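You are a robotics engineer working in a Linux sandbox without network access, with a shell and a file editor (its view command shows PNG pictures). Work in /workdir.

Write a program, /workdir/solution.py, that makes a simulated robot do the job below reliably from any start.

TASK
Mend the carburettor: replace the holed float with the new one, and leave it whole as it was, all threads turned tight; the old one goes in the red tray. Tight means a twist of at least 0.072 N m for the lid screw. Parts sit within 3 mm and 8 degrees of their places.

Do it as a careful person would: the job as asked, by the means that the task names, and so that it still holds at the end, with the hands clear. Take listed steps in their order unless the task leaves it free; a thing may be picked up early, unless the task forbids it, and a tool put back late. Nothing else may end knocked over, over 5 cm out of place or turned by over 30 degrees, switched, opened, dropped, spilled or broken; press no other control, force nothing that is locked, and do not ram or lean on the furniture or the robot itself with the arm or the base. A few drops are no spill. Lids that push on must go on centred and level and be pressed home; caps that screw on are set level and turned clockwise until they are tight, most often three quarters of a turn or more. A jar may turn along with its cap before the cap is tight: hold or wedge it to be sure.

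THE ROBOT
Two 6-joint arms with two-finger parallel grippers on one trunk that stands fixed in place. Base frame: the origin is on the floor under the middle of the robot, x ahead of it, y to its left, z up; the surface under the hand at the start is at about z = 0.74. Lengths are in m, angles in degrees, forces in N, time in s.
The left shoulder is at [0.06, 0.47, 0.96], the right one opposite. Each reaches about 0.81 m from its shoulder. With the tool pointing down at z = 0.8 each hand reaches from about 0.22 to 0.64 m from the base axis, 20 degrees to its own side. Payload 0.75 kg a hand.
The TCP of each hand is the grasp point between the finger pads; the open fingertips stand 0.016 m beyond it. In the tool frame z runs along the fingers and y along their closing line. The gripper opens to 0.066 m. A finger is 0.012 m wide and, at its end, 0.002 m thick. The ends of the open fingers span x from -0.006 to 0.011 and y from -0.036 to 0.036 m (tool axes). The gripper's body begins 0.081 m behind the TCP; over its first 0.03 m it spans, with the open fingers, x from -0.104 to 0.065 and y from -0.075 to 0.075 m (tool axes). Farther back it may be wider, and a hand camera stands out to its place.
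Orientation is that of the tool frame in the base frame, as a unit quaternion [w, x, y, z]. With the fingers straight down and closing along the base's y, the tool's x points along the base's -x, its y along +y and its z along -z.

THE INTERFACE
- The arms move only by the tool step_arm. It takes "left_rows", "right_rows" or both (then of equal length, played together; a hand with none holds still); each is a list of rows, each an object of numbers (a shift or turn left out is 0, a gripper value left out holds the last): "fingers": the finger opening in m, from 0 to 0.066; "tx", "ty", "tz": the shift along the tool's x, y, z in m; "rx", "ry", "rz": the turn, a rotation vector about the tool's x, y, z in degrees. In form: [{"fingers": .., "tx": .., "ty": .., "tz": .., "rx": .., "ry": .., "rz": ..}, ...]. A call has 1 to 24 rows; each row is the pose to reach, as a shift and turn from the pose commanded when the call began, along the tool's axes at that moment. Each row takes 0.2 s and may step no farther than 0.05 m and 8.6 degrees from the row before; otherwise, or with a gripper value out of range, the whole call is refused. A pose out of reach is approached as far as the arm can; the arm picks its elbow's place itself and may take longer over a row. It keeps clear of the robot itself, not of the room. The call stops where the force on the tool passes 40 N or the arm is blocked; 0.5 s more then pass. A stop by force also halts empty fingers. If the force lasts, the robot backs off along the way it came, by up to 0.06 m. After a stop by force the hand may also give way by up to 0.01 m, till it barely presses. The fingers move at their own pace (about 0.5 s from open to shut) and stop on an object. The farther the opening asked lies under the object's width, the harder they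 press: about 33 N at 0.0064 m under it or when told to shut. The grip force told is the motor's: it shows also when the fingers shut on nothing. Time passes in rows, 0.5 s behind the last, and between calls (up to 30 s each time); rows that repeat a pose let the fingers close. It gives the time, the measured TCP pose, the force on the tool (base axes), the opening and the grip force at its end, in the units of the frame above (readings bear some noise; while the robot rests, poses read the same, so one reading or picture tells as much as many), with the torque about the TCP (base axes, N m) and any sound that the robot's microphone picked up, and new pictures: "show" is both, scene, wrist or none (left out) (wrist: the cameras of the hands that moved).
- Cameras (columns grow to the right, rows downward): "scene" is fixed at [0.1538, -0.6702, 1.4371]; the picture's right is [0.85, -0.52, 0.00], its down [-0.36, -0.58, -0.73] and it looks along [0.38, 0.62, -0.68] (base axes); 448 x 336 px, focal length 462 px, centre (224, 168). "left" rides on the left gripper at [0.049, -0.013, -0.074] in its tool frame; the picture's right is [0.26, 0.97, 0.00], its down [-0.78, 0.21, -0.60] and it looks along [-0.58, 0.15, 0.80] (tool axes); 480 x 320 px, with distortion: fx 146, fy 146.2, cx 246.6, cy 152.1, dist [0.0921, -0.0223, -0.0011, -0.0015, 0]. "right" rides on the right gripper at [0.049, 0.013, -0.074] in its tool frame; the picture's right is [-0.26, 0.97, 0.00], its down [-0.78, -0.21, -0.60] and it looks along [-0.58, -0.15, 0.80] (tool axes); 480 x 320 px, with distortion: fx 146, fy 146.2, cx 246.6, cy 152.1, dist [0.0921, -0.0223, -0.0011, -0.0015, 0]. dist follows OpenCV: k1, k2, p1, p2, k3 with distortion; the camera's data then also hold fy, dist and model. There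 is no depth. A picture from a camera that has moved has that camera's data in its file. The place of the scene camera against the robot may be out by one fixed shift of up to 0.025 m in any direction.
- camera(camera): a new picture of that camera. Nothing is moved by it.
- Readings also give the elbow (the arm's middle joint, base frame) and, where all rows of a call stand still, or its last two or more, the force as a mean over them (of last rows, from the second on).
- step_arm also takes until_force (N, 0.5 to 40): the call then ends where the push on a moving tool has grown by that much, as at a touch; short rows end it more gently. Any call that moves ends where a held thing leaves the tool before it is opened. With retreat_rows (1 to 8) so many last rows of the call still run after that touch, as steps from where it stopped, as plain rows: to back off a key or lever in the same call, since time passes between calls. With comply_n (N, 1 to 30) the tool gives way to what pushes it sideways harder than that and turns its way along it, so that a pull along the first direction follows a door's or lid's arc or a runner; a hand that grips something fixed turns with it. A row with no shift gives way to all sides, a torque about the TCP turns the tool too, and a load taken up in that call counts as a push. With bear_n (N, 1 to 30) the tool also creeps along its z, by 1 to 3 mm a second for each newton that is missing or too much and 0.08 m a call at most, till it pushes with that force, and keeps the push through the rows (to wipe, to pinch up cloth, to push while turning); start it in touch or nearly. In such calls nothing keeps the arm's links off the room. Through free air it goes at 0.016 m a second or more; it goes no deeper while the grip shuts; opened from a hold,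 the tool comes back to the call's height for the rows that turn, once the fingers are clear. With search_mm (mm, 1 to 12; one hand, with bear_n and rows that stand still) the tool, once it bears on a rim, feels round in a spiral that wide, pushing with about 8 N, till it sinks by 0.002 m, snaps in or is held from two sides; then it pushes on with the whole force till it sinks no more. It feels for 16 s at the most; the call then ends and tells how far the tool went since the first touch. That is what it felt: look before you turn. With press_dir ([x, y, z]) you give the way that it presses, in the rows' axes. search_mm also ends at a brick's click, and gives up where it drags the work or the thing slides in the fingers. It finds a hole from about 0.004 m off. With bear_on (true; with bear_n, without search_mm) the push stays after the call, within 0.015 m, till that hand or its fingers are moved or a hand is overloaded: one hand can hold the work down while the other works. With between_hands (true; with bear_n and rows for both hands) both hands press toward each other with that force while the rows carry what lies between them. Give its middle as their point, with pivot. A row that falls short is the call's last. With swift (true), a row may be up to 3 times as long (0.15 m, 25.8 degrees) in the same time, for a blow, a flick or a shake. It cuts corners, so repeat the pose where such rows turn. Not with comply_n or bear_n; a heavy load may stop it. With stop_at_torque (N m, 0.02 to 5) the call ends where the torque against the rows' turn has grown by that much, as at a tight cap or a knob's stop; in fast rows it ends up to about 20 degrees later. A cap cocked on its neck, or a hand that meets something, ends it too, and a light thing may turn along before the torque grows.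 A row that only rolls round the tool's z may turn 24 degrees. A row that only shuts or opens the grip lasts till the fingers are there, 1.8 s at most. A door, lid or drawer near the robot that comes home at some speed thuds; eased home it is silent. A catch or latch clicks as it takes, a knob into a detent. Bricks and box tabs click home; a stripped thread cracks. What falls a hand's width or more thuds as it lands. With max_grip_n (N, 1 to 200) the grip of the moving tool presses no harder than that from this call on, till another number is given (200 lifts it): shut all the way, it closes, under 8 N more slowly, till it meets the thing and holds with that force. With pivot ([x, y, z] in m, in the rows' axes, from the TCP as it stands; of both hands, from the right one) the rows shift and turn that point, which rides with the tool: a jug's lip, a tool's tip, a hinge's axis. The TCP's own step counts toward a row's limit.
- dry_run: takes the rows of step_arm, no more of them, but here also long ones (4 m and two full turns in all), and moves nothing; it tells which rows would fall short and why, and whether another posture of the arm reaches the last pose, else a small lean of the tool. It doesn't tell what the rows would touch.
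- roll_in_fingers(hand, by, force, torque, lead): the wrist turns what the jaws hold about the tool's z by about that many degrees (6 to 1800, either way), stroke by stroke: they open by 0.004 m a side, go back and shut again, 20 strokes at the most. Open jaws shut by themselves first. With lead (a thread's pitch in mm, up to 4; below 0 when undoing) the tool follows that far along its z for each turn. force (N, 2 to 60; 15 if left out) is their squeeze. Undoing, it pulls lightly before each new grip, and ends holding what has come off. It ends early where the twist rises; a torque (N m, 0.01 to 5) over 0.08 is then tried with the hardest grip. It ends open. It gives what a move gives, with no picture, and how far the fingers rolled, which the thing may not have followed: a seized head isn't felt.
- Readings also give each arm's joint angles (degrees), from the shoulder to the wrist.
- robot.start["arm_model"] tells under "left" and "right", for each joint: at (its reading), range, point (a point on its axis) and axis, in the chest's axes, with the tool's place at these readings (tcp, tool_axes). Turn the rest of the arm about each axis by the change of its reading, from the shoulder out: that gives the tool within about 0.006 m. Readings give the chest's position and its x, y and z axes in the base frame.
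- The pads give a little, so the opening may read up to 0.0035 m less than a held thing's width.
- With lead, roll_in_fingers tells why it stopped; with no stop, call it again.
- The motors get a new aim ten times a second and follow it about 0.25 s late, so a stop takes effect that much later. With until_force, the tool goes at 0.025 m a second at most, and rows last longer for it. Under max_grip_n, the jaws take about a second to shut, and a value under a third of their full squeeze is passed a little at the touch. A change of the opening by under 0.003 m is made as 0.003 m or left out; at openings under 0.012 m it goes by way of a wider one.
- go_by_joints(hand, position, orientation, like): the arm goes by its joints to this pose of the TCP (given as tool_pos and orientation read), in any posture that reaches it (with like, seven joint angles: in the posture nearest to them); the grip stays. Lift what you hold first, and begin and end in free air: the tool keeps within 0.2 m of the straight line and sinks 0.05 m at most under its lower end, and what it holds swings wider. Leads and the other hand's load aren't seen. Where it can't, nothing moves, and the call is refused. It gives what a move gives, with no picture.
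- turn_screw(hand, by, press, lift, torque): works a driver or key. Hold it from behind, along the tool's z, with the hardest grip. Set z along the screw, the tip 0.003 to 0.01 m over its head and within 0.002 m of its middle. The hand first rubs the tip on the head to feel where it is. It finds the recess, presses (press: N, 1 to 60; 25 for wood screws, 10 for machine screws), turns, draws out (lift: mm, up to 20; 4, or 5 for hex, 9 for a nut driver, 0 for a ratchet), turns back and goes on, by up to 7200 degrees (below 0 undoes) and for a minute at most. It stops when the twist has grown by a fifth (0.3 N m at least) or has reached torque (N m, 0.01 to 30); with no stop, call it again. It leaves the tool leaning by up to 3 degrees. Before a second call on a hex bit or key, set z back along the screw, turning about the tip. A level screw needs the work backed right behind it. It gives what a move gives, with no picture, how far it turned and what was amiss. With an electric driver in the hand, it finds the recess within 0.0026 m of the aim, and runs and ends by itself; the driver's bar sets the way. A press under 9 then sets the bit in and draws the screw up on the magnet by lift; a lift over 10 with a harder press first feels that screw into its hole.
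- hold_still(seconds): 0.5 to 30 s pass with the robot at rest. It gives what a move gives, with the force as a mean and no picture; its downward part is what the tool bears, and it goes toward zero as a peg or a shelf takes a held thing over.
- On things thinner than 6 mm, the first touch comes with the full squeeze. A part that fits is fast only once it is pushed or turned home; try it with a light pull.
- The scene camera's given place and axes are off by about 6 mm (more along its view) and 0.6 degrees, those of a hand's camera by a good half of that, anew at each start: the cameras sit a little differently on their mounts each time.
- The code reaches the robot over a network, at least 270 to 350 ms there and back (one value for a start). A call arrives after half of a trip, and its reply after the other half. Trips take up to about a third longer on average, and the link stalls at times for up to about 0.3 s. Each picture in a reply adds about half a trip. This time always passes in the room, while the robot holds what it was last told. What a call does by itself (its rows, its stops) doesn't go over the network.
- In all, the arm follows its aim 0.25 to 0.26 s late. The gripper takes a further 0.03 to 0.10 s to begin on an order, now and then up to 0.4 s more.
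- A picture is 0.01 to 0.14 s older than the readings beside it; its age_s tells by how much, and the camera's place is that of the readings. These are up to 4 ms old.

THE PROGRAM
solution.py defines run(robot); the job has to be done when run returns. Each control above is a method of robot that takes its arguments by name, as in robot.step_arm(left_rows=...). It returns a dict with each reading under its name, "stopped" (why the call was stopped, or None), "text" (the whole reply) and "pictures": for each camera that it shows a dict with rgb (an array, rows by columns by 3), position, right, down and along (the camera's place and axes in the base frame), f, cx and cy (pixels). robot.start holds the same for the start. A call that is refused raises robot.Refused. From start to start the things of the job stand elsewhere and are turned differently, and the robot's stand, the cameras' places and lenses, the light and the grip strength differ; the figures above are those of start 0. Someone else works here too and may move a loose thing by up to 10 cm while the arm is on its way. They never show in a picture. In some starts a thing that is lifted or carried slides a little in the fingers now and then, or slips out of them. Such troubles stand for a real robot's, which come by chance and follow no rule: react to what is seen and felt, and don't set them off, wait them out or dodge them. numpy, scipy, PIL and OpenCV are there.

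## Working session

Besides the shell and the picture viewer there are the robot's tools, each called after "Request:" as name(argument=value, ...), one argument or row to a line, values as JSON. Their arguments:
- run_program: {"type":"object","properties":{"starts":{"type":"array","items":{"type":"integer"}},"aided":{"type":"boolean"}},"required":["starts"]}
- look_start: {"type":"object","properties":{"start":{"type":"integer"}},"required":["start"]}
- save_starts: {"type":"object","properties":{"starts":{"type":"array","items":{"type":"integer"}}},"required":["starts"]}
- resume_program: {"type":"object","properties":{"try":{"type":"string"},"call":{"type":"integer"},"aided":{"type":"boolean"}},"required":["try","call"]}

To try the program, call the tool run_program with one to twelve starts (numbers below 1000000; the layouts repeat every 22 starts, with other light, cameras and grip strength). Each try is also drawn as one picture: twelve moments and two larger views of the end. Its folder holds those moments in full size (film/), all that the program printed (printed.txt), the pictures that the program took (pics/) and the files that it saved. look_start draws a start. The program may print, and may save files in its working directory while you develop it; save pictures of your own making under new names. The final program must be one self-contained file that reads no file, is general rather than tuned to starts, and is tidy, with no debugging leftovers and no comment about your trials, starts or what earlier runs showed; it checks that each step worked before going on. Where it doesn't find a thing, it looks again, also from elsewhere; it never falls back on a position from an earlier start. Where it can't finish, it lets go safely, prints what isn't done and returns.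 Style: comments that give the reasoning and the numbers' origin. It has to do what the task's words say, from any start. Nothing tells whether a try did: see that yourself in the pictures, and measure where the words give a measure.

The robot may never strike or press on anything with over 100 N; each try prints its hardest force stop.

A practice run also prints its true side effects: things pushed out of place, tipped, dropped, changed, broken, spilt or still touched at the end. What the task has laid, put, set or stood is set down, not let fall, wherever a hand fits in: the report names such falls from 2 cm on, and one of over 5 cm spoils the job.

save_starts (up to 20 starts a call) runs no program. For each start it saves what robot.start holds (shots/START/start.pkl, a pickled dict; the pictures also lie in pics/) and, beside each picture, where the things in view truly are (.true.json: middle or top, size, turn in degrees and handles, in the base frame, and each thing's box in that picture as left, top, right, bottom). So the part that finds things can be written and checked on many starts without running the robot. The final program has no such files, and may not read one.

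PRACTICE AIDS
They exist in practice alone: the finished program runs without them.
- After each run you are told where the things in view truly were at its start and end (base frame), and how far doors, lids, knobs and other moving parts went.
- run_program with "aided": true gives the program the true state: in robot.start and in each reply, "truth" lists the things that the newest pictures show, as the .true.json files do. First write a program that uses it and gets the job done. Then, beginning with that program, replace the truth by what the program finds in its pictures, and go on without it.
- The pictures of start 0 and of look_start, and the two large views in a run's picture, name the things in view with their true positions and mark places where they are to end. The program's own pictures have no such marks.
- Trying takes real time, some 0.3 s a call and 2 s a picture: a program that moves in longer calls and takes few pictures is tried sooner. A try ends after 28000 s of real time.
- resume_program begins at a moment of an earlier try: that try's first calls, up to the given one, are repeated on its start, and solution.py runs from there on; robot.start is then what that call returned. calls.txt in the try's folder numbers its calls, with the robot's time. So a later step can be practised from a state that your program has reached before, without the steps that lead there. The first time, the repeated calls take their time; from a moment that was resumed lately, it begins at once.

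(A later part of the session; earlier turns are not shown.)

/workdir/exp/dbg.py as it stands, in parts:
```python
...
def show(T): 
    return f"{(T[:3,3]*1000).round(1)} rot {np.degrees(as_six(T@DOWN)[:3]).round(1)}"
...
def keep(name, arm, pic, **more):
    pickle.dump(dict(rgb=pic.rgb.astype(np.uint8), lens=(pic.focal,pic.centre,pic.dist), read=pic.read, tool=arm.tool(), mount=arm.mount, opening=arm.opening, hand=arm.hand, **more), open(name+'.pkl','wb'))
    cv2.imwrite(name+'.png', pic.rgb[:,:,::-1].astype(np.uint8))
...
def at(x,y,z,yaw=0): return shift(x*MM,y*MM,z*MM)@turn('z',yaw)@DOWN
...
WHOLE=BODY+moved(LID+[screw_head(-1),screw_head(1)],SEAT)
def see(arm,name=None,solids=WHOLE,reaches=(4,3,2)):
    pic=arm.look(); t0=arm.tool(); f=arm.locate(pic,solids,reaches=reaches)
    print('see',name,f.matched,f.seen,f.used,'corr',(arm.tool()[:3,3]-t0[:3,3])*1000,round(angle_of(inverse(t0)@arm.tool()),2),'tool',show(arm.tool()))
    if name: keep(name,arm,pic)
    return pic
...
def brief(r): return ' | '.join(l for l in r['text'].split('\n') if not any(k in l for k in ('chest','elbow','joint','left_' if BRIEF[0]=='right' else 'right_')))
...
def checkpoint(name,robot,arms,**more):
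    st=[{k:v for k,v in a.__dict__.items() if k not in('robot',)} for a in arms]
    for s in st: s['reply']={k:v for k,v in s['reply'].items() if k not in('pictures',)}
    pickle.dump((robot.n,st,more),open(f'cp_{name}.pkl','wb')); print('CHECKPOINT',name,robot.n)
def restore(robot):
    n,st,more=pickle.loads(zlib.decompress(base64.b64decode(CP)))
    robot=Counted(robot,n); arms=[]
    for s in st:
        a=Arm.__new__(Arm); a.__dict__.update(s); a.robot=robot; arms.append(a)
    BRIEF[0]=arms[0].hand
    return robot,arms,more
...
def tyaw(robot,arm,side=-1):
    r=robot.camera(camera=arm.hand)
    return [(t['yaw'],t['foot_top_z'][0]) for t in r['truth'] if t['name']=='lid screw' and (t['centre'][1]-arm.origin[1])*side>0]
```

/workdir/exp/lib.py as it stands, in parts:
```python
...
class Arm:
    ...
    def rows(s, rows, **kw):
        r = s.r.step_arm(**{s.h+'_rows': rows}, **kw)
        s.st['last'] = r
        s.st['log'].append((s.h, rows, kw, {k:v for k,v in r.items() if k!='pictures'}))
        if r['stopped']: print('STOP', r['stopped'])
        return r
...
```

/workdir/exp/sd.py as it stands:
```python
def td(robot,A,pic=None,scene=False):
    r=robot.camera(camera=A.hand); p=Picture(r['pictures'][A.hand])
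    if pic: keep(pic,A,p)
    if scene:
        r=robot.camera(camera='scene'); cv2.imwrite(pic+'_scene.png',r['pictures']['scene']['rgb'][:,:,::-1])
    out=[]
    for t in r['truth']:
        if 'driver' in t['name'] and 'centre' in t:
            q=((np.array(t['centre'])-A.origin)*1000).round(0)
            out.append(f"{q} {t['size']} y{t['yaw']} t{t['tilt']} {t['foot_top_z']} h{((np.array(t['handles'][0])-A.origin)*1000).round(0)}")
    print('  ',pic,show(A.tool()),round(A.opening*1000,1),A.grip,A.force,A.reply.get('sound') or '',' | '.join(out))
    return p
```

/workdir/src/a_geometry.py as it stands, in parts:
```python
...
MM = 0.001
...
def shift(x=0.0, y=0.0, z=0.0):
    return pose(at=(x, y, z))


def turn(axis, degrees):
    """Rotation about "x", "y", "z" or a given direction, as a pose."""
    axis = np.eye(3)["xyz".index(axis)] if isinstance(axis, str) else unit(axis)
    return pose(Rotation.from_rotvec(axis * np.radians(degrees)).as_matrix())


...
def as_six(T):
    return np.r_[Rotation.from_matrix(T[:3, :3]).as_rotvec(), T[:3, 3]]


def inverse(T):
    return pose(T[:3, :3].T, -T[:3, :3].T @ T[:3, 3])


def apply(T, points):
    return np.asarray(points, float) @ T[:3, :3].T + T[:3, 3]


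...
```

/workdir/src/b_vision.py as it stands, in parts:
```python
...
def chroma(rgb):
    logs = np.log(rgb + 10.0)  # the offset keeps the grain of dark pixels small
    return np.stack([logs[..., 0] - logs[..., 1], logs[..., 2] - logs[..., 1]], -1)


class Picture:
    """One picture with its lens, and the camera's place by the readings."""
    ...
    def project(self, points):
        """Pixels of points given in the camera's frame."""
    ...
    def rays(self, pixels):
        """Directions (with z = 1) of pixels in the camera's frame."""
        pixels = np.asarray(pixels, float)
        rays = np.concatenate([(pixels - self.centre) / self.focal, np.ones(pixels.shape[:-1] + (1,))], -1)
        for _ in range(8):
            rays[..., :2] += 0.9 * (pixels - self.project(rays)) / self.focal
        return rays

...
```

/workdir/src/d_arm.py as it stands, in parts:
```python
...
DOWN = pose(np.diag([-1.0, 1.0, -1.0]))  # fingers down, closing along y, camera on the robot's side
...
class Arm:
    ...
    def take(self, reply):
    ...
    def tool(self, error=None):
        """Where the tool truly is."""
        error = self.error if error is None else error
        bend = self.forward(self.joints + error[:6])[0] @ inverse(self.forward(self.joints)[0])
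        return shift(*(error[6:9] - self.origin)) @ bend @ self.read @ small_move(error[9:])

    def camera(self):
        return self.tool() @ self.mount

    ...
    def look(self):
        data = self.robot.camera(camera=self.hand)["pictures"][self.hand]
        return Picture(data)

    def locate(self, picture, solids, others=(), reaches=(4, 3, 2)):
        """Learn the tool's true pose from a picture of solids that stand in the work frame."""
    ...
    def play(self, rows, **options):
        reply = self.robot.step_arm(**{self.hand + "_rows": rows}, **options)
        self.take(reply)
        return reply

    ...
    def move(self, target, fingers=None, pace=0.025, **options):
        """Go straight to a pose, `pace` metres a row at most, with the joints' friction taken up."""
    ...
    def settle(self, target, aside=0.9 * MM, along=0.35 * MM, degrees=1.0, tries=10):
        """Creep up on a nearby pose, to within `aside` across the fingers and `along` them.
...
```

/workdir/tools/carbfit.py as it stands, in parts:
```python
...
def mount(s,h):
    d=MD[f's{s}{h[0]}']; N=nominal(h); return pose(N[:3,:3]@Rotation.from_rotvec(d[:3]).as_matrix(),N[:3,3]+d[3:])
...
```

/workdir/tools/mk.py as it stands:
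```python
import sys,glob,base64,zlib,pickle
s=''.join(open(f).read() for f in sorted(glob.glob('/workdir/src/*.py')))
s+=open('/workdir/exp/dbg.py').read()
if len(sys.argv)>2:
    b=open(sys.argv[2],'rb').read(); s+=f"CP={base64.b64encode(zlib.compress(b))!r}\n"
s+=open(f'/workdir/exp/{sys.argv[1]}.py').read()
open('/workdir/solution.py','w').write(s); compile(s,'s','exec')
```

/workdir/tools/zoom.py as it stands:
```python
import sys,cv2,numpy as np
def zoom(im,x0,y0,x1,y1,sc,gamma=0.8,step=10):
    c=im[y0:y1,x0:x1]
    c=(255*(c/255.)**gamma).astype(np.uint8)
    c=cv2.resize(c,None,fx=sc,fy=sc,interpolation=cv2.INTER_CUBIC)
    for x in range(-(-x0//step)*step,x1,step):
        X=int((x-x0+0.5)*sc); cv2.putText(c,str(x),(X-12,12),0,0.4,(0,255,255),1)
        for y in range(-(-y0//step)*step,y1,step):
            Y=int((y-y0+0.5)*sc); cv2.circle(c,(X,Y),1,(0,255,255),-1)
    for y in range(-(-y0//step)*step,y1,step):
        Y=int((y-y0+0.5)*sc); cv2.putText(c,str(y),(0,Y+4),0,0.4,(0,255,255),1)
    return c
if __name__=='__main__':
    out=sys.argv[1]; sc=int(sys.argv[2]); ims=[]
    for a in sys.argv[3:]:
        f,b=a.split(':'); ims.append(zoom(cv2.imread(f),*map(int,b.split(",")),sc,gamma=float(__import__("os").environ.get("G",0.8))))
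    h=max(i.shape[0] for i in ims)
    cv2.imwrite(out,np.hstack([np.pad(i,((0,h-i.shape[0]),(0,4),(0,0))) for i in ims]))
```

View /workdir/view/z.png

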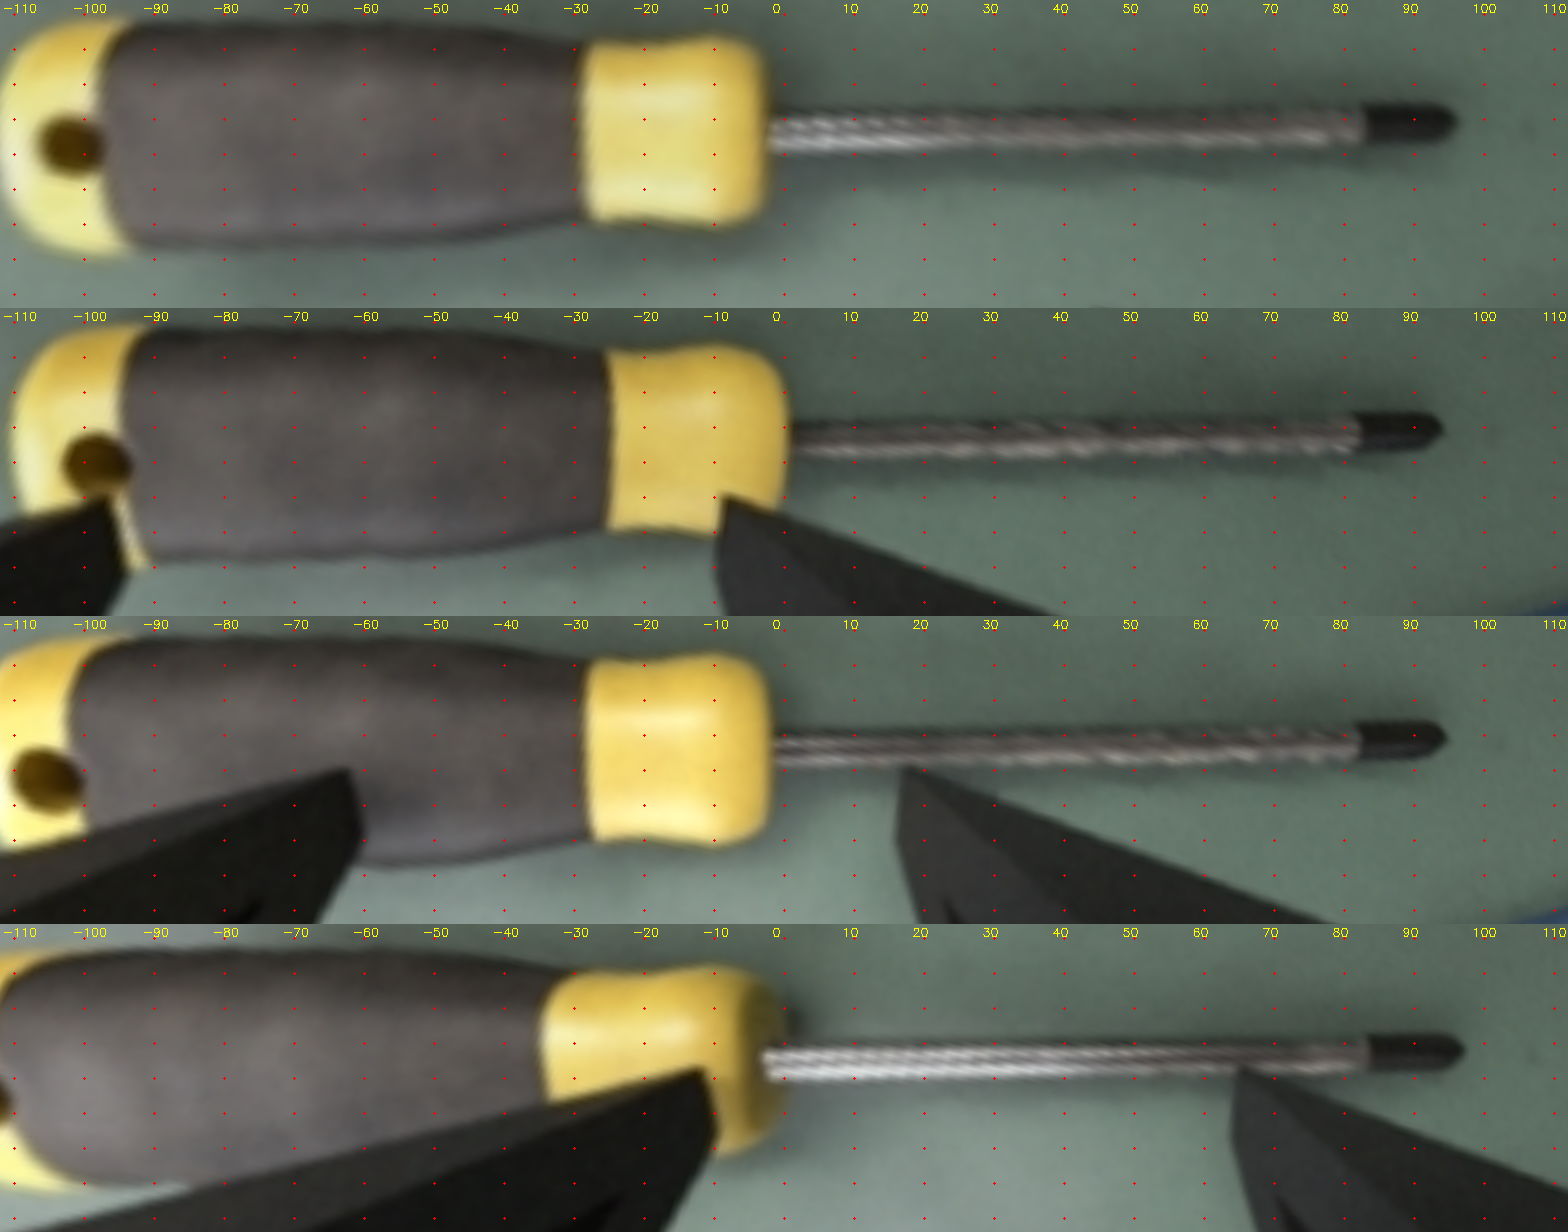

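```bash
cd /workdir && cat >> exp/sd.py <<'EOF'
def find_tip(pic,mount,depth):
    M=inverse(mount); light=pic.rgb.mean(2)
    dark=1-light/cv2.morphologyEx(cv2.GaussianBlur(light,(0,0),.8),cv2.MORPH_CLOSE,np.ones((1,13)))
    yellow=(chroma(pic.rgb)[...,1]<-.4)
    c=int(round(pic.project(apply(M,[0,0,depth]))[0])); r0=int(pic.project(apply(M,[0,0,depth-.12]))[1])
    top=np.nonzero(yellow[:r0+20,c-3:c+4].sum(1)>=4)[0]
    r=top[0]-3; rows=[];cols=[];str_=[]
    while r>2:
        w=cv2.blur(dark[r:r+1,c-7:c+8],(3,1))[0] if not rows else cv2.blur(dark[r:r+1,c-7:c+8],(3,1))[0]*(np.abs(np.arange(-7,8))<=1)
        c+=int(np.argmax(w))-7
        d=np.maximum(dark[r,c-4:c+5]-.02,0); s=d.sum()
        if len(rows)>3 and s<.45*np.median(str_):
            end=r+(.45*np.median(str_)-s)/(str_[-1]-s); break
        rows.append(r);cols.append(c+d@np.arange(-4,5)/s);str_.append(s); r-=1
    line=np.polyfit(rows,cols,1); px=np.array([np.polyval(line,end+1.1),end+1.1])
    ray=mount[:3,:3]@pic.rays(px); tip=mount[:3,3]+ray*(depth-mount[2,3])/ray[2]
    print('   tip px',px,len(rows),round(np.median(str_),2),tip*1000)
    return tip
EOF
cat exp/sd.py > exp/e29.py; cat >> exp/e29.py <<'EOF'
def run(robot):
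    robot,(A,B),_=restore(robot)
    D=shift(-.121,-.141,0)@turn('z',67); G=np.array([0,0,.006]); depth=.185
    for k in range(5):
        tip=find_tip(td(robot,A,f'a{k}'),A.mount,depth)
        if abs(tip[0])<.0015: break
        L=np.linalg.norm(tip-G); phi=np.arctan2(tip[0]-G[0],tip[2]-G[2])
        def P(phi,h): return D@shift(x=L*np.sin(phi),z=L*np.cos(phi)+h)@DOWN@shift(*-G)
        A.move(P(phi,.008)); A.move(P(phi,-.002),pace=.003); print('down',A.force,show(A.tool()))
        depth=A.tool()[2,3]
        for f in np.linspace(phi,0,int(abs(np.degrees(phi))/7)+2)[1:]:
            A.move(P(f,0),pace=.005); print('   ',A.force,show(A.tool()))
        A.move(P(0,.02),pace=.005)
    checkpoint('inline',robot,[A,B])
    T=lambda h:at(0,-31,74+h,50)@shift(*-tip)
    A.move(shift(z=.09)@A.tool()); A.move(T(35)); see(A,'c1'); A.move(T(8)); see(A,'c2'); A.settle(T(5),.8*MM,1*MM,tries=20); td(robot,A,'c3',True); print(apply(A.tool(),tip)*1000,tyaw(robot,A))
    checkpoint('above',robot,[A,B])
    r=robot.turn_screw(hand='right',by=-90,press=10,lift=4); A.take(r); print(brief(r)); td(robot,A,'c4',True); print(apply(A.tool(),tip)*1000,tyaw(robot,A))
EOF
python tools/mk.py e29 runs/033_start0/cp_inline.pkl
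```

```text
(no output)
```

Request:
resume_program(
  try="033_start0",
  call=96,
  aided=true,
)

```text
start 0: the program ran to its end; ended at 211 s after 41 calls; force stops 0; side effects: cb driver is still touched; picture: runs/034_start0/film.png
truly, at the start (base frame, m): new float middle [0.333, -0.094, 0.766], turned -22.0 degrees; float chamber lid middle [0.433, -0.14, 0.821], turned -90.0 degrees; lid screw middle [0.433, -0.171, 0.806], turned -90.0 degrees; red tray top [0.479, 0.005, 0.744], turned -81.0 degrees; red tray middle [0.479, 0.005, 0.751], turned 99.0 degrees; cross screwdriver middle [0.312, -0.281, 0.755], turned 67.0 degrees; screw block middle [0.494, -0.257, 0.746], turned -110.0 degrees; carburettor leaflet middle [0.652, -0.156, 0.873], turned -89.0 degrees; finned head middle [0.348, -0.5, 0.755], turned -90.0 degrees; new barrel middle [0.506, -0.515, 0.778], turned -90.0 degrees
truly, at the end (base frame, m): new float middle [0.333, -0.094, 0.766], turned -22.0 degrees; float chamber lid middle [0.433, -0.14, 0.821], turned -90.0 degrees; lid screw middle [0.433, -0.109, 0.806], turned -90.0 degrees; lid screw middle [0.433, -0.171, 0.806], turned -90.0 degrees; red tray top [0.479, 0.005, 0.744], turned -81.0 degrees; cross screwdriver middle [0.449, -0.174, 0.899], turned -113.0 degrees; carburettor leaflet middle [0.652, -0.156, 0.873], turned -89.0 degrees; screw block middle [0.494, -0.257, 0.746], turned -110.0 degrees; red tray middle [0.479, 0.005, 0.751], turned 99.0 degrees; new barrel middle [0.506, -0.515, 0.778], turned -90.0 degrees
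[-0.2  0.5 67. ] 31.0 32.2 [ 0.6 -1.1 -4. ]  [-122. -147.  121.] [0.204, 0.034, 0.031] y-133.0 t95 [0.758, 0.964] h[-119. -144.  177.]
   tip px [245.33  66.97] 19 1.0 [ 19.71   5.46 183.57]
down [ 0.   1.6 10.4] [-112.7 -121.2  182.8] rot [ 0.2  0.  67. ]
    [ 4.   3.  -0.4] [-121.1 -141.8  182.5] rot [ 0.1 -0.1 66.5]
   a2 [-122.4 -142.4  202.4] rot [-0.1  0.3 67.3] 31.0 32.1 [ 0.4 -0.8 -4.4]  [-123. -148.  121.] [0.204, 0.034, 0.031] y-127.0 t96 [0.757, 0.964] h[-120. -143.  177.]
   tip px [243.98  62.88] 20 1.06 [ 25.16   4.87 182.79]
down [ 1.7  2.7 10.6] [-110.2 -115.5  182.1] rot [ 0.5 -0.3 66.7]
    [ 4.1  3.6 -1.5] [-116.3 -130.8  182.8] rot [ 0.1  0.1 66.5]
    [ 4.6  3.5 -1.4] [-121.7 -142.3  183. ] rot [-0.6  0.2 66.8]
   a3 [-122.1 -143.5  205.5] rot [ 0.   0.1 67.4] 31.0 32.7 [-1.3  0.3 -3.3]  [-124. -151.  124.] [0.204, 0.034, 0.031] y-123.0 t98 [0.761, 0.967] h[-120. -145.  180.]
   tip px [242.91  57.96] 23 1.33 [ 31.23   4.96 182.09]
down [2.8 3.  8.2] [-108.7 -109.9  180.8] rot [-0.1 -0.1 66.9]
    [ 4.   3.8 -1.8] [-116.7 -127.8  183.3] rot [ 0.1  0.1 66.9]
    [ 4.   4.3 -0.3] [-123.3 -141.8  183.6] rot [-0.1  0.4 67.1]
   a4 [-122.6 -142.8  203.1] rot [ 0.1  0.5 67. ] 31.0 32.2 [ 0.1  0.1 -4.3]  [-125. -153.  122.] [0.204, 0.034, 0.031] y-121.0 t100 [0.759, 0.965] h[-120. -144.  178.]
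   tip px [241.44  53.72] 25 1.4 [ 36.48   4.31 180.77]
down [2.3 2.  8.5] [-105.2 -103.1  180. ] rot [ 0.2 -0.6 66.8]
    [ 3.8  4.2 -1.2] [-114.7 -125.7  181.4] rot [-0.1 -0.1 66.9]
    [ 4.1  4.7 -1.9] [-123.3 -142.   183.4] rot [-0.1  0.6 66.6]
CHECKPOINT inline 124
see c1 122 146 True corr [-0.07 -0.05 -0.15] 0.16 tool [ 28.3  -6.9 287.1] rot [-0.2  0.5 50. ]
see c2 126 155 True corr [ 0.65  0.27 -0.33] 0.12 tool [ 28.5  -3.8 257.8] rot [-0.2  0.4 50. ]
   c3 [ 26.7  -5.5 259.8] rot [-0.2  0.1 50. ] 31.0 32.1 [10.3  8.9  3. ]  [ 18. -15. 177.] [0.204, 0.034, 0.031] y-134.0 t102 [0.814, 1.021] h[ 26.  -7. 233.]
[ -0.09 -31.45  79.17] []
CHECKPOINT above 133
time: 209.9 | right_tool_pos: [0.4654, -0.1458, 0.9778] | right_orientation: [-0.066, -0.407, 0.898, -0.157] | right_ft_force: [-9.8, -9.2, -3.7] | right_wrist_torque: [0.09, -0.04, -0.05] | right_gripper_width: 0.031 | right_grasp_force: 32.1 | turned: 0.0 | stopped: the bit has slid off the head
   c4 [ 28.7  -4.3 236.3] rot [-12.6   7.9  52.4] 31.0 32.1 [-9.8 -9.2 -3.7]  [ 16. -34. 159.] [0.204, 0.034, 0.031] y-113.0 t113 [0.798, 1.0] h[ 25. -12. 210.]
[ -1.33 -74.38  68.35] [(-90.0, 0.799)]
```

```bash
cd /workdir && cut -c1-600 runs/034_start0/printed.txt | sed 's/\[0.204, 0.034, 0.031\]//' | head -40;  python tools/zoom.py view/z.png 8 runs/034_start0/a0.png:215,55,275,110 runs/034_start0/c3.png:215,55,275,110 runs/034_start0/c4.png:215,55,275,110
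```

```text
   a0 [-123.1 -146.2  202.8] rot [-0.4  1.  67.2] 31.0 32.2 [-0.88  0.15 -4.23]  [-123. -148.  121.]  y-140.0 t94 [0.758, 0.964] h[-120. -147.  177.]
   tip px [246.08  70.48] 16 1.01 [ 14.93   5.33 185.  ]
down [ 1.4  3.7 10.3] [-114.7 -125.6  183.6] rot [ 0.3  0.2 66.9]
    [3.8 4.6 0.6] [-121.4 -141.7  183.5] rot [ 0.2 -0.  66.9]
   a1 [-122.1 -143.5  203. ] rot [-0.2  0.5 67. ] 31.0 32.2 [ 0.6 -1.1 -4. ]  [-122. -147.  121.]  y-133.0 t95 [0.758, 0.964] h[-119. -144.  177.]
   tip px [245.33  66.97] 19 1.0 [ 19.71   5.46 183.57]
down [ 0.   1.6 10.4] [-112.7 -121.2  182.8] rot [ 0.2  0.  67. ]
    [ 4.   3.  -0.4] [-121.1 -141.8  182.5] rot [ 0.1 -0.1 66.5]
   a2 [-122.4 -142.4  202.4] rot [-0.1  0.3 67.3] 31.0 32.1 [ 0.4 -0.8 -4.4]  [-123. -148.  121.]  y-127.0 t96 [0.757, 0.964] h[-120. -143.  177.]
   tip px [243.98  62.88] 20 1.06 [ 25.16   4.87 182.79]
down [ 1.7  2.7 10.6] [-110.2 -115.5  182.1] rot [ 0.5 -0.3 66.7]
    [ 4.1  3.6 -1.5] [-116.3 -130.8  182.8] rot [ 0.1  0.1 66.5]
    [ 4.6  3.5 -1.4] [-121.7 -142.3  183. ] rot [-0.6  0.2 66.8]
   a3 [-122.1 -143.5  205.5] rot [ 0.   0.1 67.4] 31.0 32.7 [-1.3  0.3 -3.3]  [-124. -151.  124.]  y-123.0 t98 [0.761, 0.967] h[-120. -145.  180.]
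   tip px [242.91  57.96] 23 1.33 [ 31.23   4.96 182.09]
down [2.8 3.  8.2] [-108.7 -109.9  180.8] rot [-0.1 -0.1 66.9]
    [ 4.   3.8 -1.8] [-116.7 -127.8  183.3] rot [ 0.1  0.1 66.9]
    [ 4.   4.3 -0.3] [-123.3 -141.8  183.6] rot [-0.1  0.4 67.1]
   a4 [-122.6 -142.8  203.1] rot [ 0.1  0.5 67. ] 31.0 32.2 [ 0.1  0.1 -4.3]  [-125. -153.  122.]  y-121.0 t100 [0.759, 0.965] h[-120. -144.  178.]
   tip px [241.44  53.72] 25 1.4 [ 36.48   4.31 180.77]
down [2.3 2.  8.5] [-105.2 -103.1  180. ] rot [ 0.2 -0.6 66.8]
    [ 3.8  4.2 -1.2] [-114.7 -125.7  181.4] rot [-0.1 -0.1 66.9]
    [ 4.1  4.7 -1.9] [-123.3 -142.   183.4] rot [-0.1  0.6 66.6]
CHECKPOINT inline 124
see c1 122 146 True corr [-0.07 -0.05 -0.15] 0.16 tool [ 28.3  -6.9 287.1] rot [-0.2  0.5 50. ]
see c2 126 155 True corr [ 0.65  0.27 -0.33] 0.12 tool [ 28.5  -3.8 257.8] rot [-0.2  0.4 50. ]
   c3 [ 26.7  -5.5 259.8] rot [-0.2  0.1 50. ] 31.0 32.1 [10.3  8.9  3. ]  [ 18. -15. 177.]  y-134.0 t102 [0.814, 1.021] h[ 26.  -7. 233.]
[ -0.09 -31.45  79.17] []
CHECKPOINT above 133
time: 209.9 | right_tool_pos: [0.4654, -0.1458, 0.9778] | right_orientation: [-0.066, -0.407, 0.898, -0.157] | right_ft_force: [-9.8, -9.2, -3.7] | right_wrist_torque: [0.09, -0.04, -0.05] | right_gripper_width: 0.031 | right_grasp_force: 32.1 | turned: 0.0 | stopped: the bit has slid off the head
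   c4 [ 28.7  -4.3 236.3] rot [-12.6   7.9  52.4] 31.0 32.1 [-9.8 -9.2 -3.7]  [ 16. -34. 159.]  y-113.0 t113 [0.798, 1.0] h[ 25. -12. 210.]
[ -1.33 -74.38  68.35] [(-90.0, 0.799)]
```

View /workdir/view/z.png

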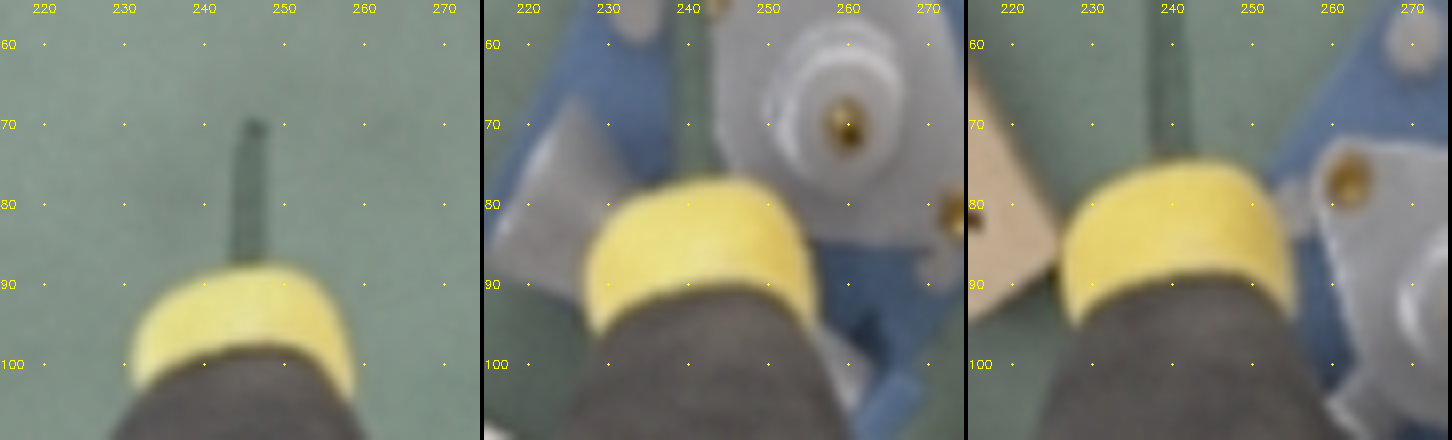

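```bash
cd /workdir && cat exp/sd.py > exp/e30.py; cat >> exp/e30.py <<'EOF'
def run(robot):
    robot,(A,B),_=restore(robot)
    D=shift(-.121,-.141,0)@turn('z',67); depth=.183
    for k in range(6):
        tip=find_tip(td(robot,A,f'a{k}'),A.mount,depth)
        if abs(tip[0])<.0025: break
        A.move(D@shift(z=.004)@DOWN@shift(*-tip))
        r=A.play([{'tz':0}]*5,bear_n=3); print('down',A.force,show(A.tool()),r['stopped'])
        depth=A.tool()[2,3]
        r=A.move(A.tool()@shift(x=tip[0]),pace=.002,bear_n=3); print('   ',A.force,show(A.tool()),r['stopped'])
        depth=A.tool()[2,3]
        A.move(shift(z=.02)@A.tool(),pace=.005)
    checkpoint('inline',robot,[A,B])
    T=lambda h:at(0,-31,74+h,50)@shift(*-tip)
    A.move(shift(z=.09)@A.tool()); A.move(T(35)); see(A,'c1'); A.move(T(8)); see(A,'c2'); A.settle(T(5),.8*MM,1*MM,tries=20); td(robot,A,'c3',True); print(apply(A.tool(),tip)*1000,tyaw(robot,A))
    checkpoint('above',robot,[A,B],tip=tip)
    r=robot.turn_screw(hand='right',by=-90,press=10,lift=4); A.take(r); print(brief(r)); td(robot,A,'c4',True); print(apply(A.tool(),tip)*1000,tyaw(robot,A))
EOF
python tools/mk.py e30 runs/033_start0/cp_inline.pkl
```

```text
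(no output)
```

Request:
resume_program(
  try="033_start0",
  call=96,
  aided=true,
)

```text
start 0: the program ran to its end; ended at 211 s after 43 calls; force stops 0; side effects: cb driver is still touched; picture: runs/035_start0/film.png
truly, at the start (base frame, m): new float middle [0.333, -0.094, 0.766], turned -22.0 degrees; float chamber lid middle [0.433, -0.14, 0.821], turned -90.0 degrees; lid screw middle [0.433, -0.171, 0.806], turned -90.0 degrees; red tray top [0.479, 0.005, 0.744], turned -81.0 degrees; red tray middle [0.479, 0.005, 0.751], turned 99.0 degrees; cross screwdriver middle [0.312, -0.281, 0.755], turned 67.0 degrees; screw block middle [0.494, -0.257, 0.746], turned -110.0 degrees; carburettor leaflet middle [0.652, -0.156, 0.873], turned -89.0 degrees; finned head middle [0.348, -0.5, 0.755], turned -90.0 degrees; new barrel middle [0.506, -0.515, 0.778], turned -90.0 degrees
truly, at the end (base frame, m): new float middle [0.333, -0.094, 0.766], turned -22.0 degrees; float chamber lid middle [0.433, -0.14, 0.821], turned -90.0 degrees; lid screw middle [0.433, -0.171, 0.806], turned -90.0 degrees; red tray top [0.479, 0.005, 0.744], turned -81.0 degrees; cross screwdriver middle [0.441, -0.191, 0.899], turned -88.0 degrees; screw block middle [0.494, -0.257, 0.746], turned -110.0 degrees; carburettor leaflet middle [0.652, -0.156, 0.873], turned -89.0 degrees; red tray middle [0.479, 0.005, 0.751], turned 99.0 degrees; new barrel middle [0.506, -0.515, 0.778], turned -90.0 degrees
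-2.12 -1.91  0.64] [-108.  -131.1  184.2] rot [-0.1 -0.1 66.6] None
    [2.6 5.  6.1] [-114.3 -140.9  184.5] rot [-0.  -0.9 66.2] None
   a2 [-117.6 -145.2  200.1] rot [-0.2  0.2 66.8] 31.0 32.5 [-1.1 -0.5 -5.3]  [-114. -142.  119.] [0.204, 0.034, 0.031] y102.0 t89 [0.756, 0.961] h[-114. -144.  175.]
   tip px [247.31  79.71] 12 0.88 [  2.52   4.05 184.51]
down [0.6  0.42 5.27] [-116.2 -143.   184.4] rot [-0.2  0.6 66.5] None
    [1.5 3.2 7.2] [-117.9 -144.3  184.3] rot [-0.1 -0.  66.5] None
   a3 [-119.4 -145.9  198.9] rot [-0.2  0.4 66.8] 31.0 31.4 [-1.1  0.1 -5.4]  [-116. -143.  117.] [0.204, 0.034, 0.031] y113.0 t89 [0.755, 0.96] h[-116. -145.  174.]
   tip px [247.17  79.56] 12 0.92 [  2.82   3.89 184.27]
down [0.5  0.39 5.58] [-115.8 -142.7  184.4] rot [ 0.   0.3 66.6] None
    [1.4 3.8 7.1] [-117.5 -143.9  184.5] rot [-0.  -0.4 66.8] None
   a4 [-118.1 -147.2  200.1] rot [-0.4  0.1 66.7] 31.0 31.5 [ 0.2  0.  -4.9]  [-115. -144.  118.] [0.204, 0.034, 0.031] y106.0 t89 [0.755, 0.961] h[-115. -146.  175.]
   tip px [247.07  79.32] 12 0.99 [  3.15   3.82 184.47]
down [1.39 0.18 5.05] [-116.5 -141.9  184.6] rot [-0.3  0.6 66.9] None
    [2.6 3.5 5.9] [-117.3 -143.6  184.3] rot [ 0.1  0.1 66.4] None
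   a5 [-119.1 -145.   199. ] rot [-0.1  0.7 66.7] 31.0 32.1 [-0.3  0.4 -4.3]  [-116. -142.  117.] [0.204, 0.034, 0.031] y128.0 t89 [0.755, 0.96] h[-116. -144.  174.]
   tip px [246.94  79.29] 12 1.05 [  3.26   3.63 184.34]
down [ 0.6  -0.43  4.87] [-116.6 -139.9  184.3] rot [ 0.1  0.6 66.9] None
    [2.1 4.4 5.9] [-117.8 -141.3  184.3] rot [ 0.4 -0.2 66.5] None
CHECKPOINT inline 126
see c1 109 129 True corr [ 0.49  0.04 -0.18] 0.09 tool [  6.2 -31.5 291.9] rot [-0.5  0.1 50.1]
see c2 117 137 True corr [ 0.54 -0.07 -0.15] 0.16 tool [  6.5 -31.  264.2] rot [-0.5  0.3 50. ]
   c3 [  5.6 -30.8 263.3] rot [-0.2  0.1 49.9] 31.0 31.6 [8.4 6.9 1.6]  [  7. -28. 180.] [0.204, 0.034, 0.031] y108.0 t90 [0.818, 1.023] h[  7. -30. 237.]
[  0.71 -31.76  78.97] []
CHECKPOINT above 135
time: 209.6 | right_tool_pos: [0.4444, -0.1589, 0.9816] | right_orientation: [-0.073, -0.398, 0.88, -0.247] | right_ft_force: [-6.1, -8.4, -3.5] | right_wrist_torque: [0.11, -0.04, -0.03] | right_gripper_width: 0.031 | right_grasp_force: 32.2 | turned: 0.0 | stopped: the bit has slid off the head
   c4 [  6.9 -18.1 236.8] rot [-23.4   9.8  51.6] 31.0 32.2 [-6.1 -8.4 -3.5]  [  8. -51. 159.] [0.204, 0.034, 0.031] y-88.0 t105 [0.796, 1.002] h[  7. -29. 211.]
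[  6.81 -94.89  69.1 ] [(-90.0, 0.799)]
```

```bash
cd /workdir && cut -c1-600 runs/035_start0/printed.txt | sed 's/\[0.204, 0.034, 0.031\]//' | head -12
```

```text
   a0 [-123.1 -146.2  202.8] rot [-0.4  1.  67.2] 31.0 32.2 [-0.88  0.15 -4.23]  [-123. -148.  121.]  y-140.0 t94 [0.758, 0.964] h[-120. -147.  177.]
   tip px [246.08  70.45] 17 1.03 [ 15.23   5.42 183.  ]
down [-3.93 -3.11  3.67] [-108.8 -128.1  183.5] rot [-0.3  0.2 67.3] None
    [3.1 5.2 5.1] [-113.7 -139.7  184.3] rot [ 0.4 -0.7 66.8] None
   a1 [-114.3 -143.9  199.3] rot [ 0.   0.4 66.8] 31.0 32.2 [ 0.5 -0.9 -4.1]  [-113. -144.  117.]  y-154.0 t92 [0.754, 0.96] h[-111. -143.  173.]
   tip px [246.14  73.01] 16 0.93 [ 11.81   4.6  184.29]
down [-2.12 -1.91  0.64] [-108.  -131.1  184.2] rot [-0.1 -0.1 66.6] None
    [2.6 5.  6.1] [-114.3 -140.9  184.5] rot [-0.  -0.9 66.2] None
   a2 [-117.6 -145.2  200.1] rot [-0.2  0.2 66.8] 31.0 32.5 [-1.1 -0.5 -5.3]  [-114. -142.  119.]  y102.0 t89 [0.756, 0.961] h[-114. -144.  175.]
   tip px [247.31  79.71] 12 0.88 [  2.52   4.05 184.51]
down [0.6  0.42 5.27] [-116.2 -143.   184.4] rot [-0.2  0.6 66.5] None
    [1.5 3.2 7.2] [-117.9 -144.3  184.3] rot [-0.1 -0.  66.5] None
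```

```bash
cd /workdir && cat exp/sd.py > exp/e31.py; cat >> exp/e31.py <<'EOF'
def run(robot):
    robot,(A,B),m=restore(robot); tip=m['tip']
    def st(tag,r): print(tag,(apply(A.tool(),tip)*1000).round(1),np.degrees(as_six(A.tool()@DOWN)[:3]).round(1),A.force,r['right_wrist_torque'],r.get('sound'),(r['stopped'] or '')[:70],round(r['time']))
    def lk(n):
        r=robot.camera(camera='scene'); print('   ',[(t['yaw'],round(t['centre'][1]*1000+140)) for t in r['truth'] if t['name']=='lid screw'],[(t['yaw'],t['tilt'],t['foot_top_z'][0]) for t in r['truth'] if 'driver' in t['name'] and 'centre' in t]); td(robot,A,n)
    r=A.play([{'tz':0}]*8,bear_n=4); st('down',r); lk('d0')
    for k in range(10):
        r=A.play([{'rz':1.5*(i+1)} for i in range(10)],bear_n=6,pivot=list(map(float,tip)),stop_at_torque=.07); st('turn',r)
        if r['stopped']: break
    lk('d1')
    A.lead[:]=0; A.move(shift(z=.03)@A.tool()); A.move(shift(x=-.02,y=.02)@A.tool()); lk('d2'); print(tyaw(robot,A))
EOF
python tools/mk.py e31 runs/035_start0/cp_above.pkl
```

```text
(no output)
```

Request:
resume_program(
  try="035_start0",
  call=135,
  aided=true,
)

```text
start 0: the program ran to its end; ended at 227 s after 20 calls; force stops 0; side effects: cb driver is still touched; picture: runs/036_start0/film.png
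truly, at the start (base frame, m): new float middle [0.333, -0.094, 0.766], turned -22.0 degrees; float chamber lid middle [0.433, -0.14, 0.821], turned -90.0 degrees; lid screw middle [0.433, -0.171, 0.806], turned -90.0 degrees; red tray top [0.479, 0.005, 0.744], turned -81.0 degrees; red tray middle [0.479, 0.005, 0.751], turned 99.0 degrees; cross screwdriver middle [0.312, -0.281, 0.755], turned 67.0 degrees; screw block middle [0.494, -0.257, 0.746], turned -110.0 degrees; carburettor leaflet middle [0.652, -0.156, 0.873], turned -89.0 degrees; finned head middle [0.348, -0.5, 0.755], turned -90.0 degrees; new barrel middle [0.506, -0.515, 0.778], turned -90.0 degrees
truly, at the end (base frame, m): new float middle [0.333, -0.094, 0.766], turned -22.0 degrees; float chamber lid middle [0.433, -0.14, 0.821], turned -90.0 degrees; lid screw middle [0.433, -0.109, 0.806], turned -90.0 degrees; lid screw middle [0.433, -0.171, 0.806], turned -90.0 degrees; cross screwdriver middle [0.405, -0.159, 0.927], turned -135.0 degrees; screw block middle [0.494, -0.257, 0.746], turned -110.0 degrees; carburettor leaflet middle [0.652, -0.156, 0.873], turned -89.0 degrees; red tray middle [0.479, 0.005, 0.751], turned 99.0 degrees; finned head middle [0.348, -0.5, 0.755], turned -90.0 degrees; new barrel middle [0.506, -0.515, 0.778], turned -90.0 degrees
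down [  1.7 -30.9  77.4] [ 0.1 -0.6 49.7] [5.99 4.68 4.82] [-0.24, 0.07, 0.08] None  190
    [(-90.0, -31)] [(38.0, 89, 0.814)]
   d0 [  4.9 -31.8 261.8] rot [ 0.1 -0.6 49.7] 31.0 31.5 [5.99 4.68 4.82]  [  8. -29. 176.] [0.204, 0.034, 0.031] y38.0 t89 [0.814, 1.018] h[  7. -31. 233.]
turn [  4.8 -28.9  77.5] [ 0.7 -1.5 34.6] [-1.5 -2.1  3.5] [0.13, -0.14, 0.09] None  194
turn [  7.2 -29.   77.4] [ 1.  -1.9 19.9] [4.6 2.5 7.7] [0.04, -0.09, 0.09] None  197
turn [  7.3 -30.4  77.6] [ 1.  -1.5  4.6] [ 0.6 -1.2  5.8] [0.06, -0.26, 0.08] None  200
turn [  7.2 -31.1  77.2] [  1.2  -1.4 -10.4] [-1.  -3.2  3.6] [-0.03, -0.28, 0.09] None  203
turn [  6.9 -31.8  77.8] [  1.5  -1.3 -25.8] [-0.3 -1.3  9.8] [-0.1, 0.16, 0.07] None  206
turn [  7.8 -33.1  77.5] [  1.5  -1.1 -41. ] [ 2.   0.4 11.4] [-0.12, 0.19, 0.09] None  209
turn [  7.6 -33.5  77.3] [  1.7  -0.8 -56.1] [ 1.1 -1.4  9.7] [-0.21, 0.24, 0.02] None  212
turn [  7.  -31.   77.7] [  2.2  -0.3 -71. ] [-1.5 -2.7  9.6] [0.09, 0.02, 0.02] None  215
turn [  7.8 -31.5  77.5] [  2.3  -0.3 -85.9] [4.4 1.4 9.5] [-0.04, 0.02, 0.06] None  218
turn [  8.3 -32.   77.5] [   2.3   -0.1 -100.9] [ 1.1 -2.3  7.8] [-0.14, -0.25, 0.06] None  221
    [(-90.0, 31), (-90.0, -31)] [(-68.0, 90, 0.814)]
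   d1 [ -1.  -38.4 261.6] rot [   2.3   -0.1 -100.9] 31.0 31.8 [ 1.1 -2.3  7.8]  [  0. -43. 176.] [0.204, 0.034, 0.031] y-68.0 t90 [0.814, 1.018] h[  0. -42. 233.]
    [(-90.0, 31), (-90.0, -31)] [(-135.0, 88, 0.825)]
   d2 [-26.1 -12.8 272.5] rot [  -0.5    0.3 -100.7] 31.0 32.1 [5.1 3.1 1.9]  [-28. -19. 187.] [0.204, 0.034, 0.031] y-135.0 t88 [0.825, 1.03] h[-26. -17. 244.]
[(-90.0, 0.799)]
```

```bash
cd /workdir && python tools/zoom.py view/z.png 8 runs/035_start0/c3.png:215,55,275,110 runs/036_start0/d0.png:215,55,275,110 runs/036_start0/d1.png:215,55,275,110; head -5 runs/036_start0/printed.txt | cut -c1-200
```

```text
down [  1.7 -30.9  77.4] [ 0.1 -0.6 49.7] [5.99 4.68 4.82] [-0.24, 0.07, 0.08] None  190
    [(-90.0, -31)] [(38.0, 89, 0.814)]
   d0 [  4.9 -31.8 261.8] rot [ 0.1 -0.6 49.7] 31.0 31.5 [5.99 4.68 4.82]  [  8. -29. 176.] [0.204, 0.034, 0.031] y38.0 t89 [0.814, 1.018] h[  7. -31. 233.]
turn [  4.8 -28.9  77.5] [ 0.7 -1.5 34.6] [-1.5 -2.1  3.5] [0.13, -0.14, 0.09] None  194
turn [  7.2 -29.   77.4] [ 1.  -1.9 19.9] [4.6 2.5 7.7] [0.04, -0.09, 0.09] None  197
```

View /workdir/view/z.png

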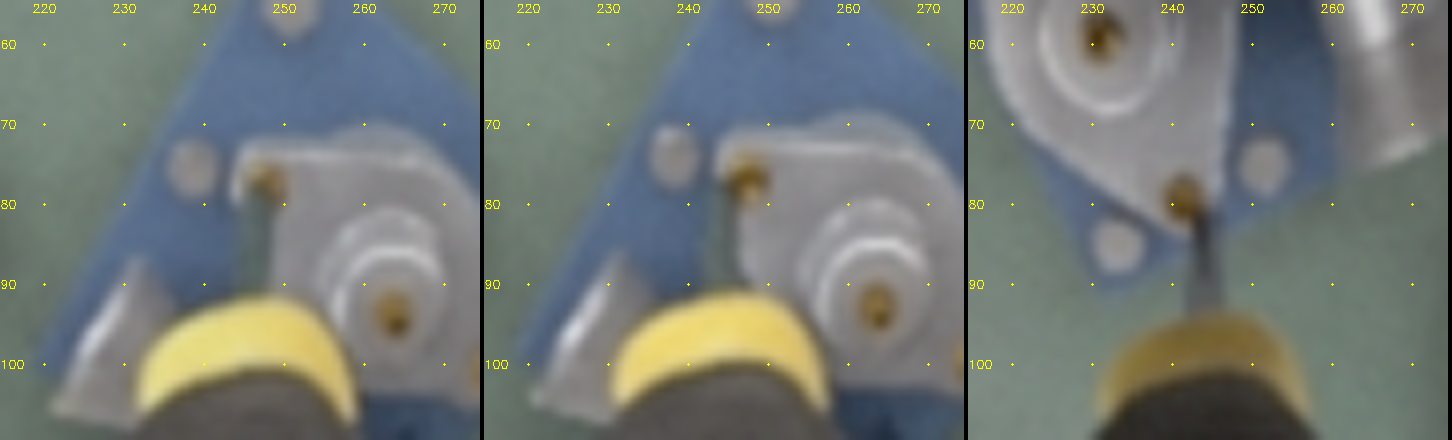

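```bash
cd /workdir && cat exp/sd.py > exp/e32.py; cat >> exp/e32.py <<'EOF'
def run(robot):
    robot,(A,B),m=restore(robot); tip=m['tip']+[0,0,.003]
    rng=np.random.default_rng(0); rec=[]
    for k in range(30):
        d=rng.uniform(-1.5,1.5,2)
        T=lambda h:at(d[0],-31+d[1],74+h,50)@shift(*-tip)
        A.move(T(9),pace=.004); A.settle(T(3.5),.9*MM,1.2*MM,tries=12)
        p=see(A,f'h{k}') if 0 else A.look(); A.locate(p,WHOLE); keep(f'h{k}',A,p); a=apply(A.tool(),tip)*1000-(0,-31,74)
        r=A.move(T(-5),pace=.002); b=apply(A.tool(),tip)*1000-(0,-31,74)
        r=robot.camera(camera='right'); keep(f'l{k}',A,Picture(r['pictures']['right']))
        t=[t for t in r['truth'] if 'driver' in t['name'] and 'centre' in t][0]
        print(k,a.round(1),b.round(1),A.force,'foot',round(t['foot_top_z'][0]*1000-740),t['tilt'],t['yaw'])
        A.move(shift(z=.012)@A.tool(),pace=.004)
EOF
python tools/mk.py e32 runs/035_start0/cp_above.pkl
```

```text
(no output)
```

Request:
resume_program(
  try="035_start0",
  call=135,
  aided=true,
)

```text
start 0: the program ran to its end; ended at 516 s after 240 calls; force stops 0; side effects: cb driver is still touched; picture: runs/037_start0/film.png
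truly, at the start (base frame, m): new float middle [0.333, -0.094, 0.766], turned -22.0 degrees; float chamber lid middle [0.433, -0.14, 0.821], turned -90.0 degrees; lid screw middle [0.433, -0.171, 0.806], turned -90.0 degrees; red tray top [0.479, 0.005, 0.744], turned -81.0 degrees; red tray middle [0.479, 0.005, 0.751], turned 99.0 degrees; cross screwdriver middle [0.312, -0.281, 0.755], turned 67.0 degrees; screw block middle [0.494, -0.257, 0.746], turned -110.0 degrees; carburettor leaflet middle [0.652, -0.156, 0.873], turned -89.0 degrees; finned head middle [0.348, -0.5, 0.755], turned -90.0 degrees; new barrel middle [0.506, -0.515, 0.778], turned -90.0 degrees
truly, at the end (base frame, m): new float middle [0.333, -0.094, 0.766], turned -22.0 degrees; float chamber lid middle [0.433, -0.14, 0.821], turned -90.0 degrees; lid screw middle [0.433, -0.171, 0.806], turned -90.0 degrees; red tray top [0.479, 0.005, 0.744], turned -81.0 degrees; cross screwdriver middle [0.438, -0.174, 0.918], turned -97.0 degrees; carburettor leaflet middle [0.652, -0.156, 0.873], turned -89.0 degrees; screw block middle [0.494, -0.257, 0.746], turned -110.0 degrees; red tray middle [0.479, 0.005, 0.751], turned 99.0 degrees; new barrel middle [0.506, -0.515, 0.778], turned -90.0 degrees
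0 [-0.2  0.3  4.4] [1.8 1.9 0.3] [7.1 5.6 4.6] foot 74 88 51.0
1 [-0.  -3.2  2.4] [ 0.6 -1.9 -3.8] [1.5 0.6 8.3] foot 70 89 17.0
2 [-0.3  1.6  3.3] [0.8 2.3 0.2] [7.7 5.2 5.1] foot 74 89 27.0
3 [ 0.3 -0.   3.4] [ 0.8 -0.4 -3.7] [7.4 5.7 3.1] foot 70 90 9.0
4 [0.5 0.5 3.8] [2.2 2.5 0.2] [6.3 5.4 8.5] foot 74 90 -10.0
5 [ 0.2 -0.2  3.6] [ 1.8 -2.5 -4.2] [ 4.3  2.3 -0.1] foot 69 90 -90.0
6 [ 0.5 -2.3  2.4] [ 1.5 -1.6 -5.5] [2.8 1.7 0.9] foot 68 91 -110.0
7 [ 1.5 -0.   4.1] [ 0.6 -1.1 -5.2] [8.5 6.8 1.7] foot 69 90 -101.0
8 [0.9 0.5 3.4] [-1.2  1.  -4.2] [1.9 2.4 5.9] foot 70 91 -131.0
9 [-2.  -0.7  3.8] [1.6 1.5 1.2] [5.  2.2 0.8] foot 71 90 -39.0
10 [-0.8 -2.   2.5] [-1.7 -0.9 -6. ] [1.5 1.  1.7] foot 64 90 -70.0
11 [-0.7  1.4  3.1] [-0.4 -1.2 -6.5] [4.9 3.4 1.8] foot 63 91 -82.0
12 [ 0.8 -0.8  2.9] [ 2.2  3.6 -0.5] [4.7 3.4 9.8] foot 69 91 -88.0
13 [0.  0.4 2.3] [ 2.1  2.2 -3.1] [5.9 5.1 2. ] foot 67 92 -102.0
14 [2.2 0.9 4.1] [-1.2  1.  -7.6] [2.6 2.1 2.1] foot 62 92 -109.0
15 [-0.   1.   4.4] [ 0.2  0.9 -7.5] [8.1 6.2 1.2] foot 61 92 -103.0
16 [-1.2  1.   3.5] [-1.1 -0.1 -4.4] [-0.4 -0.2  0.4] foot 65 92 -101.0
17 [ 0.2 -1.2  3.4] [-0.  -2.3 -7.2] [1.  1.5 1.8] foot 62 92 -104.0
18 [1.2 1.4 2.4] [-0.7 -0.1 -6.4] [0.9 0.5 0.8] foot 63 92 -103.0
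19 [ 2.  -2.8  3.2] [ 3.2 -3.2 -5.3] [ 5.   5.3 -0.5] foot 64 92 -96.0
20 [-1.  -0.5  4.4] [ 1.7 -0.7 -7.8] [3.1 2.2 0.2] foot 62 91 -97.0
21 [ 0.1 -1.   3. ] [-0.4 -1.2 -6.7] [1.3 0.6 1.4] foot 63 92 -101.0
22 [0.8 1.4 2.5] [-1.3  0.2 -5.5] [5.1 5.1 2.1] foot 64 92 -102.0
23 [ 0.6 -0.4  4.4] [-0.4  0.2 -5.6] [0.5 1.2 2. ] foot 64 92 -100.0
24 [-1.7  1.7  3.9] [-1.3 -0.1 -5.2] [7.6 7.  0.7] foot 65 91 -96.0
25 [-0.1 -1.4  3.6] [ 0.8 -1.5 -5.2] [ 0.2 -0.4  0.9] foot 64 92 -99.0
26 [ 1.2 -0.6  4.3] [ 0.  -1.1 -6. ] [4.3 3.4 1.9] foot 64 92 -105.0
27 [ 1.  -0.6  2.3] [-2.4  0.  -7.3] [2.4 2.  1.6] foot 62 92 -107.0
28 [0.7 0.8 3.5] [-0.4  0.3 -8.4] [0.3 0.9 2. ] foot 61 92 -100.0
29 [-1.6 -0.5  2.5] [-0.4 -2.4 -6.5] [7.4 4.9 0.9] foot 63 92 -96.0
```

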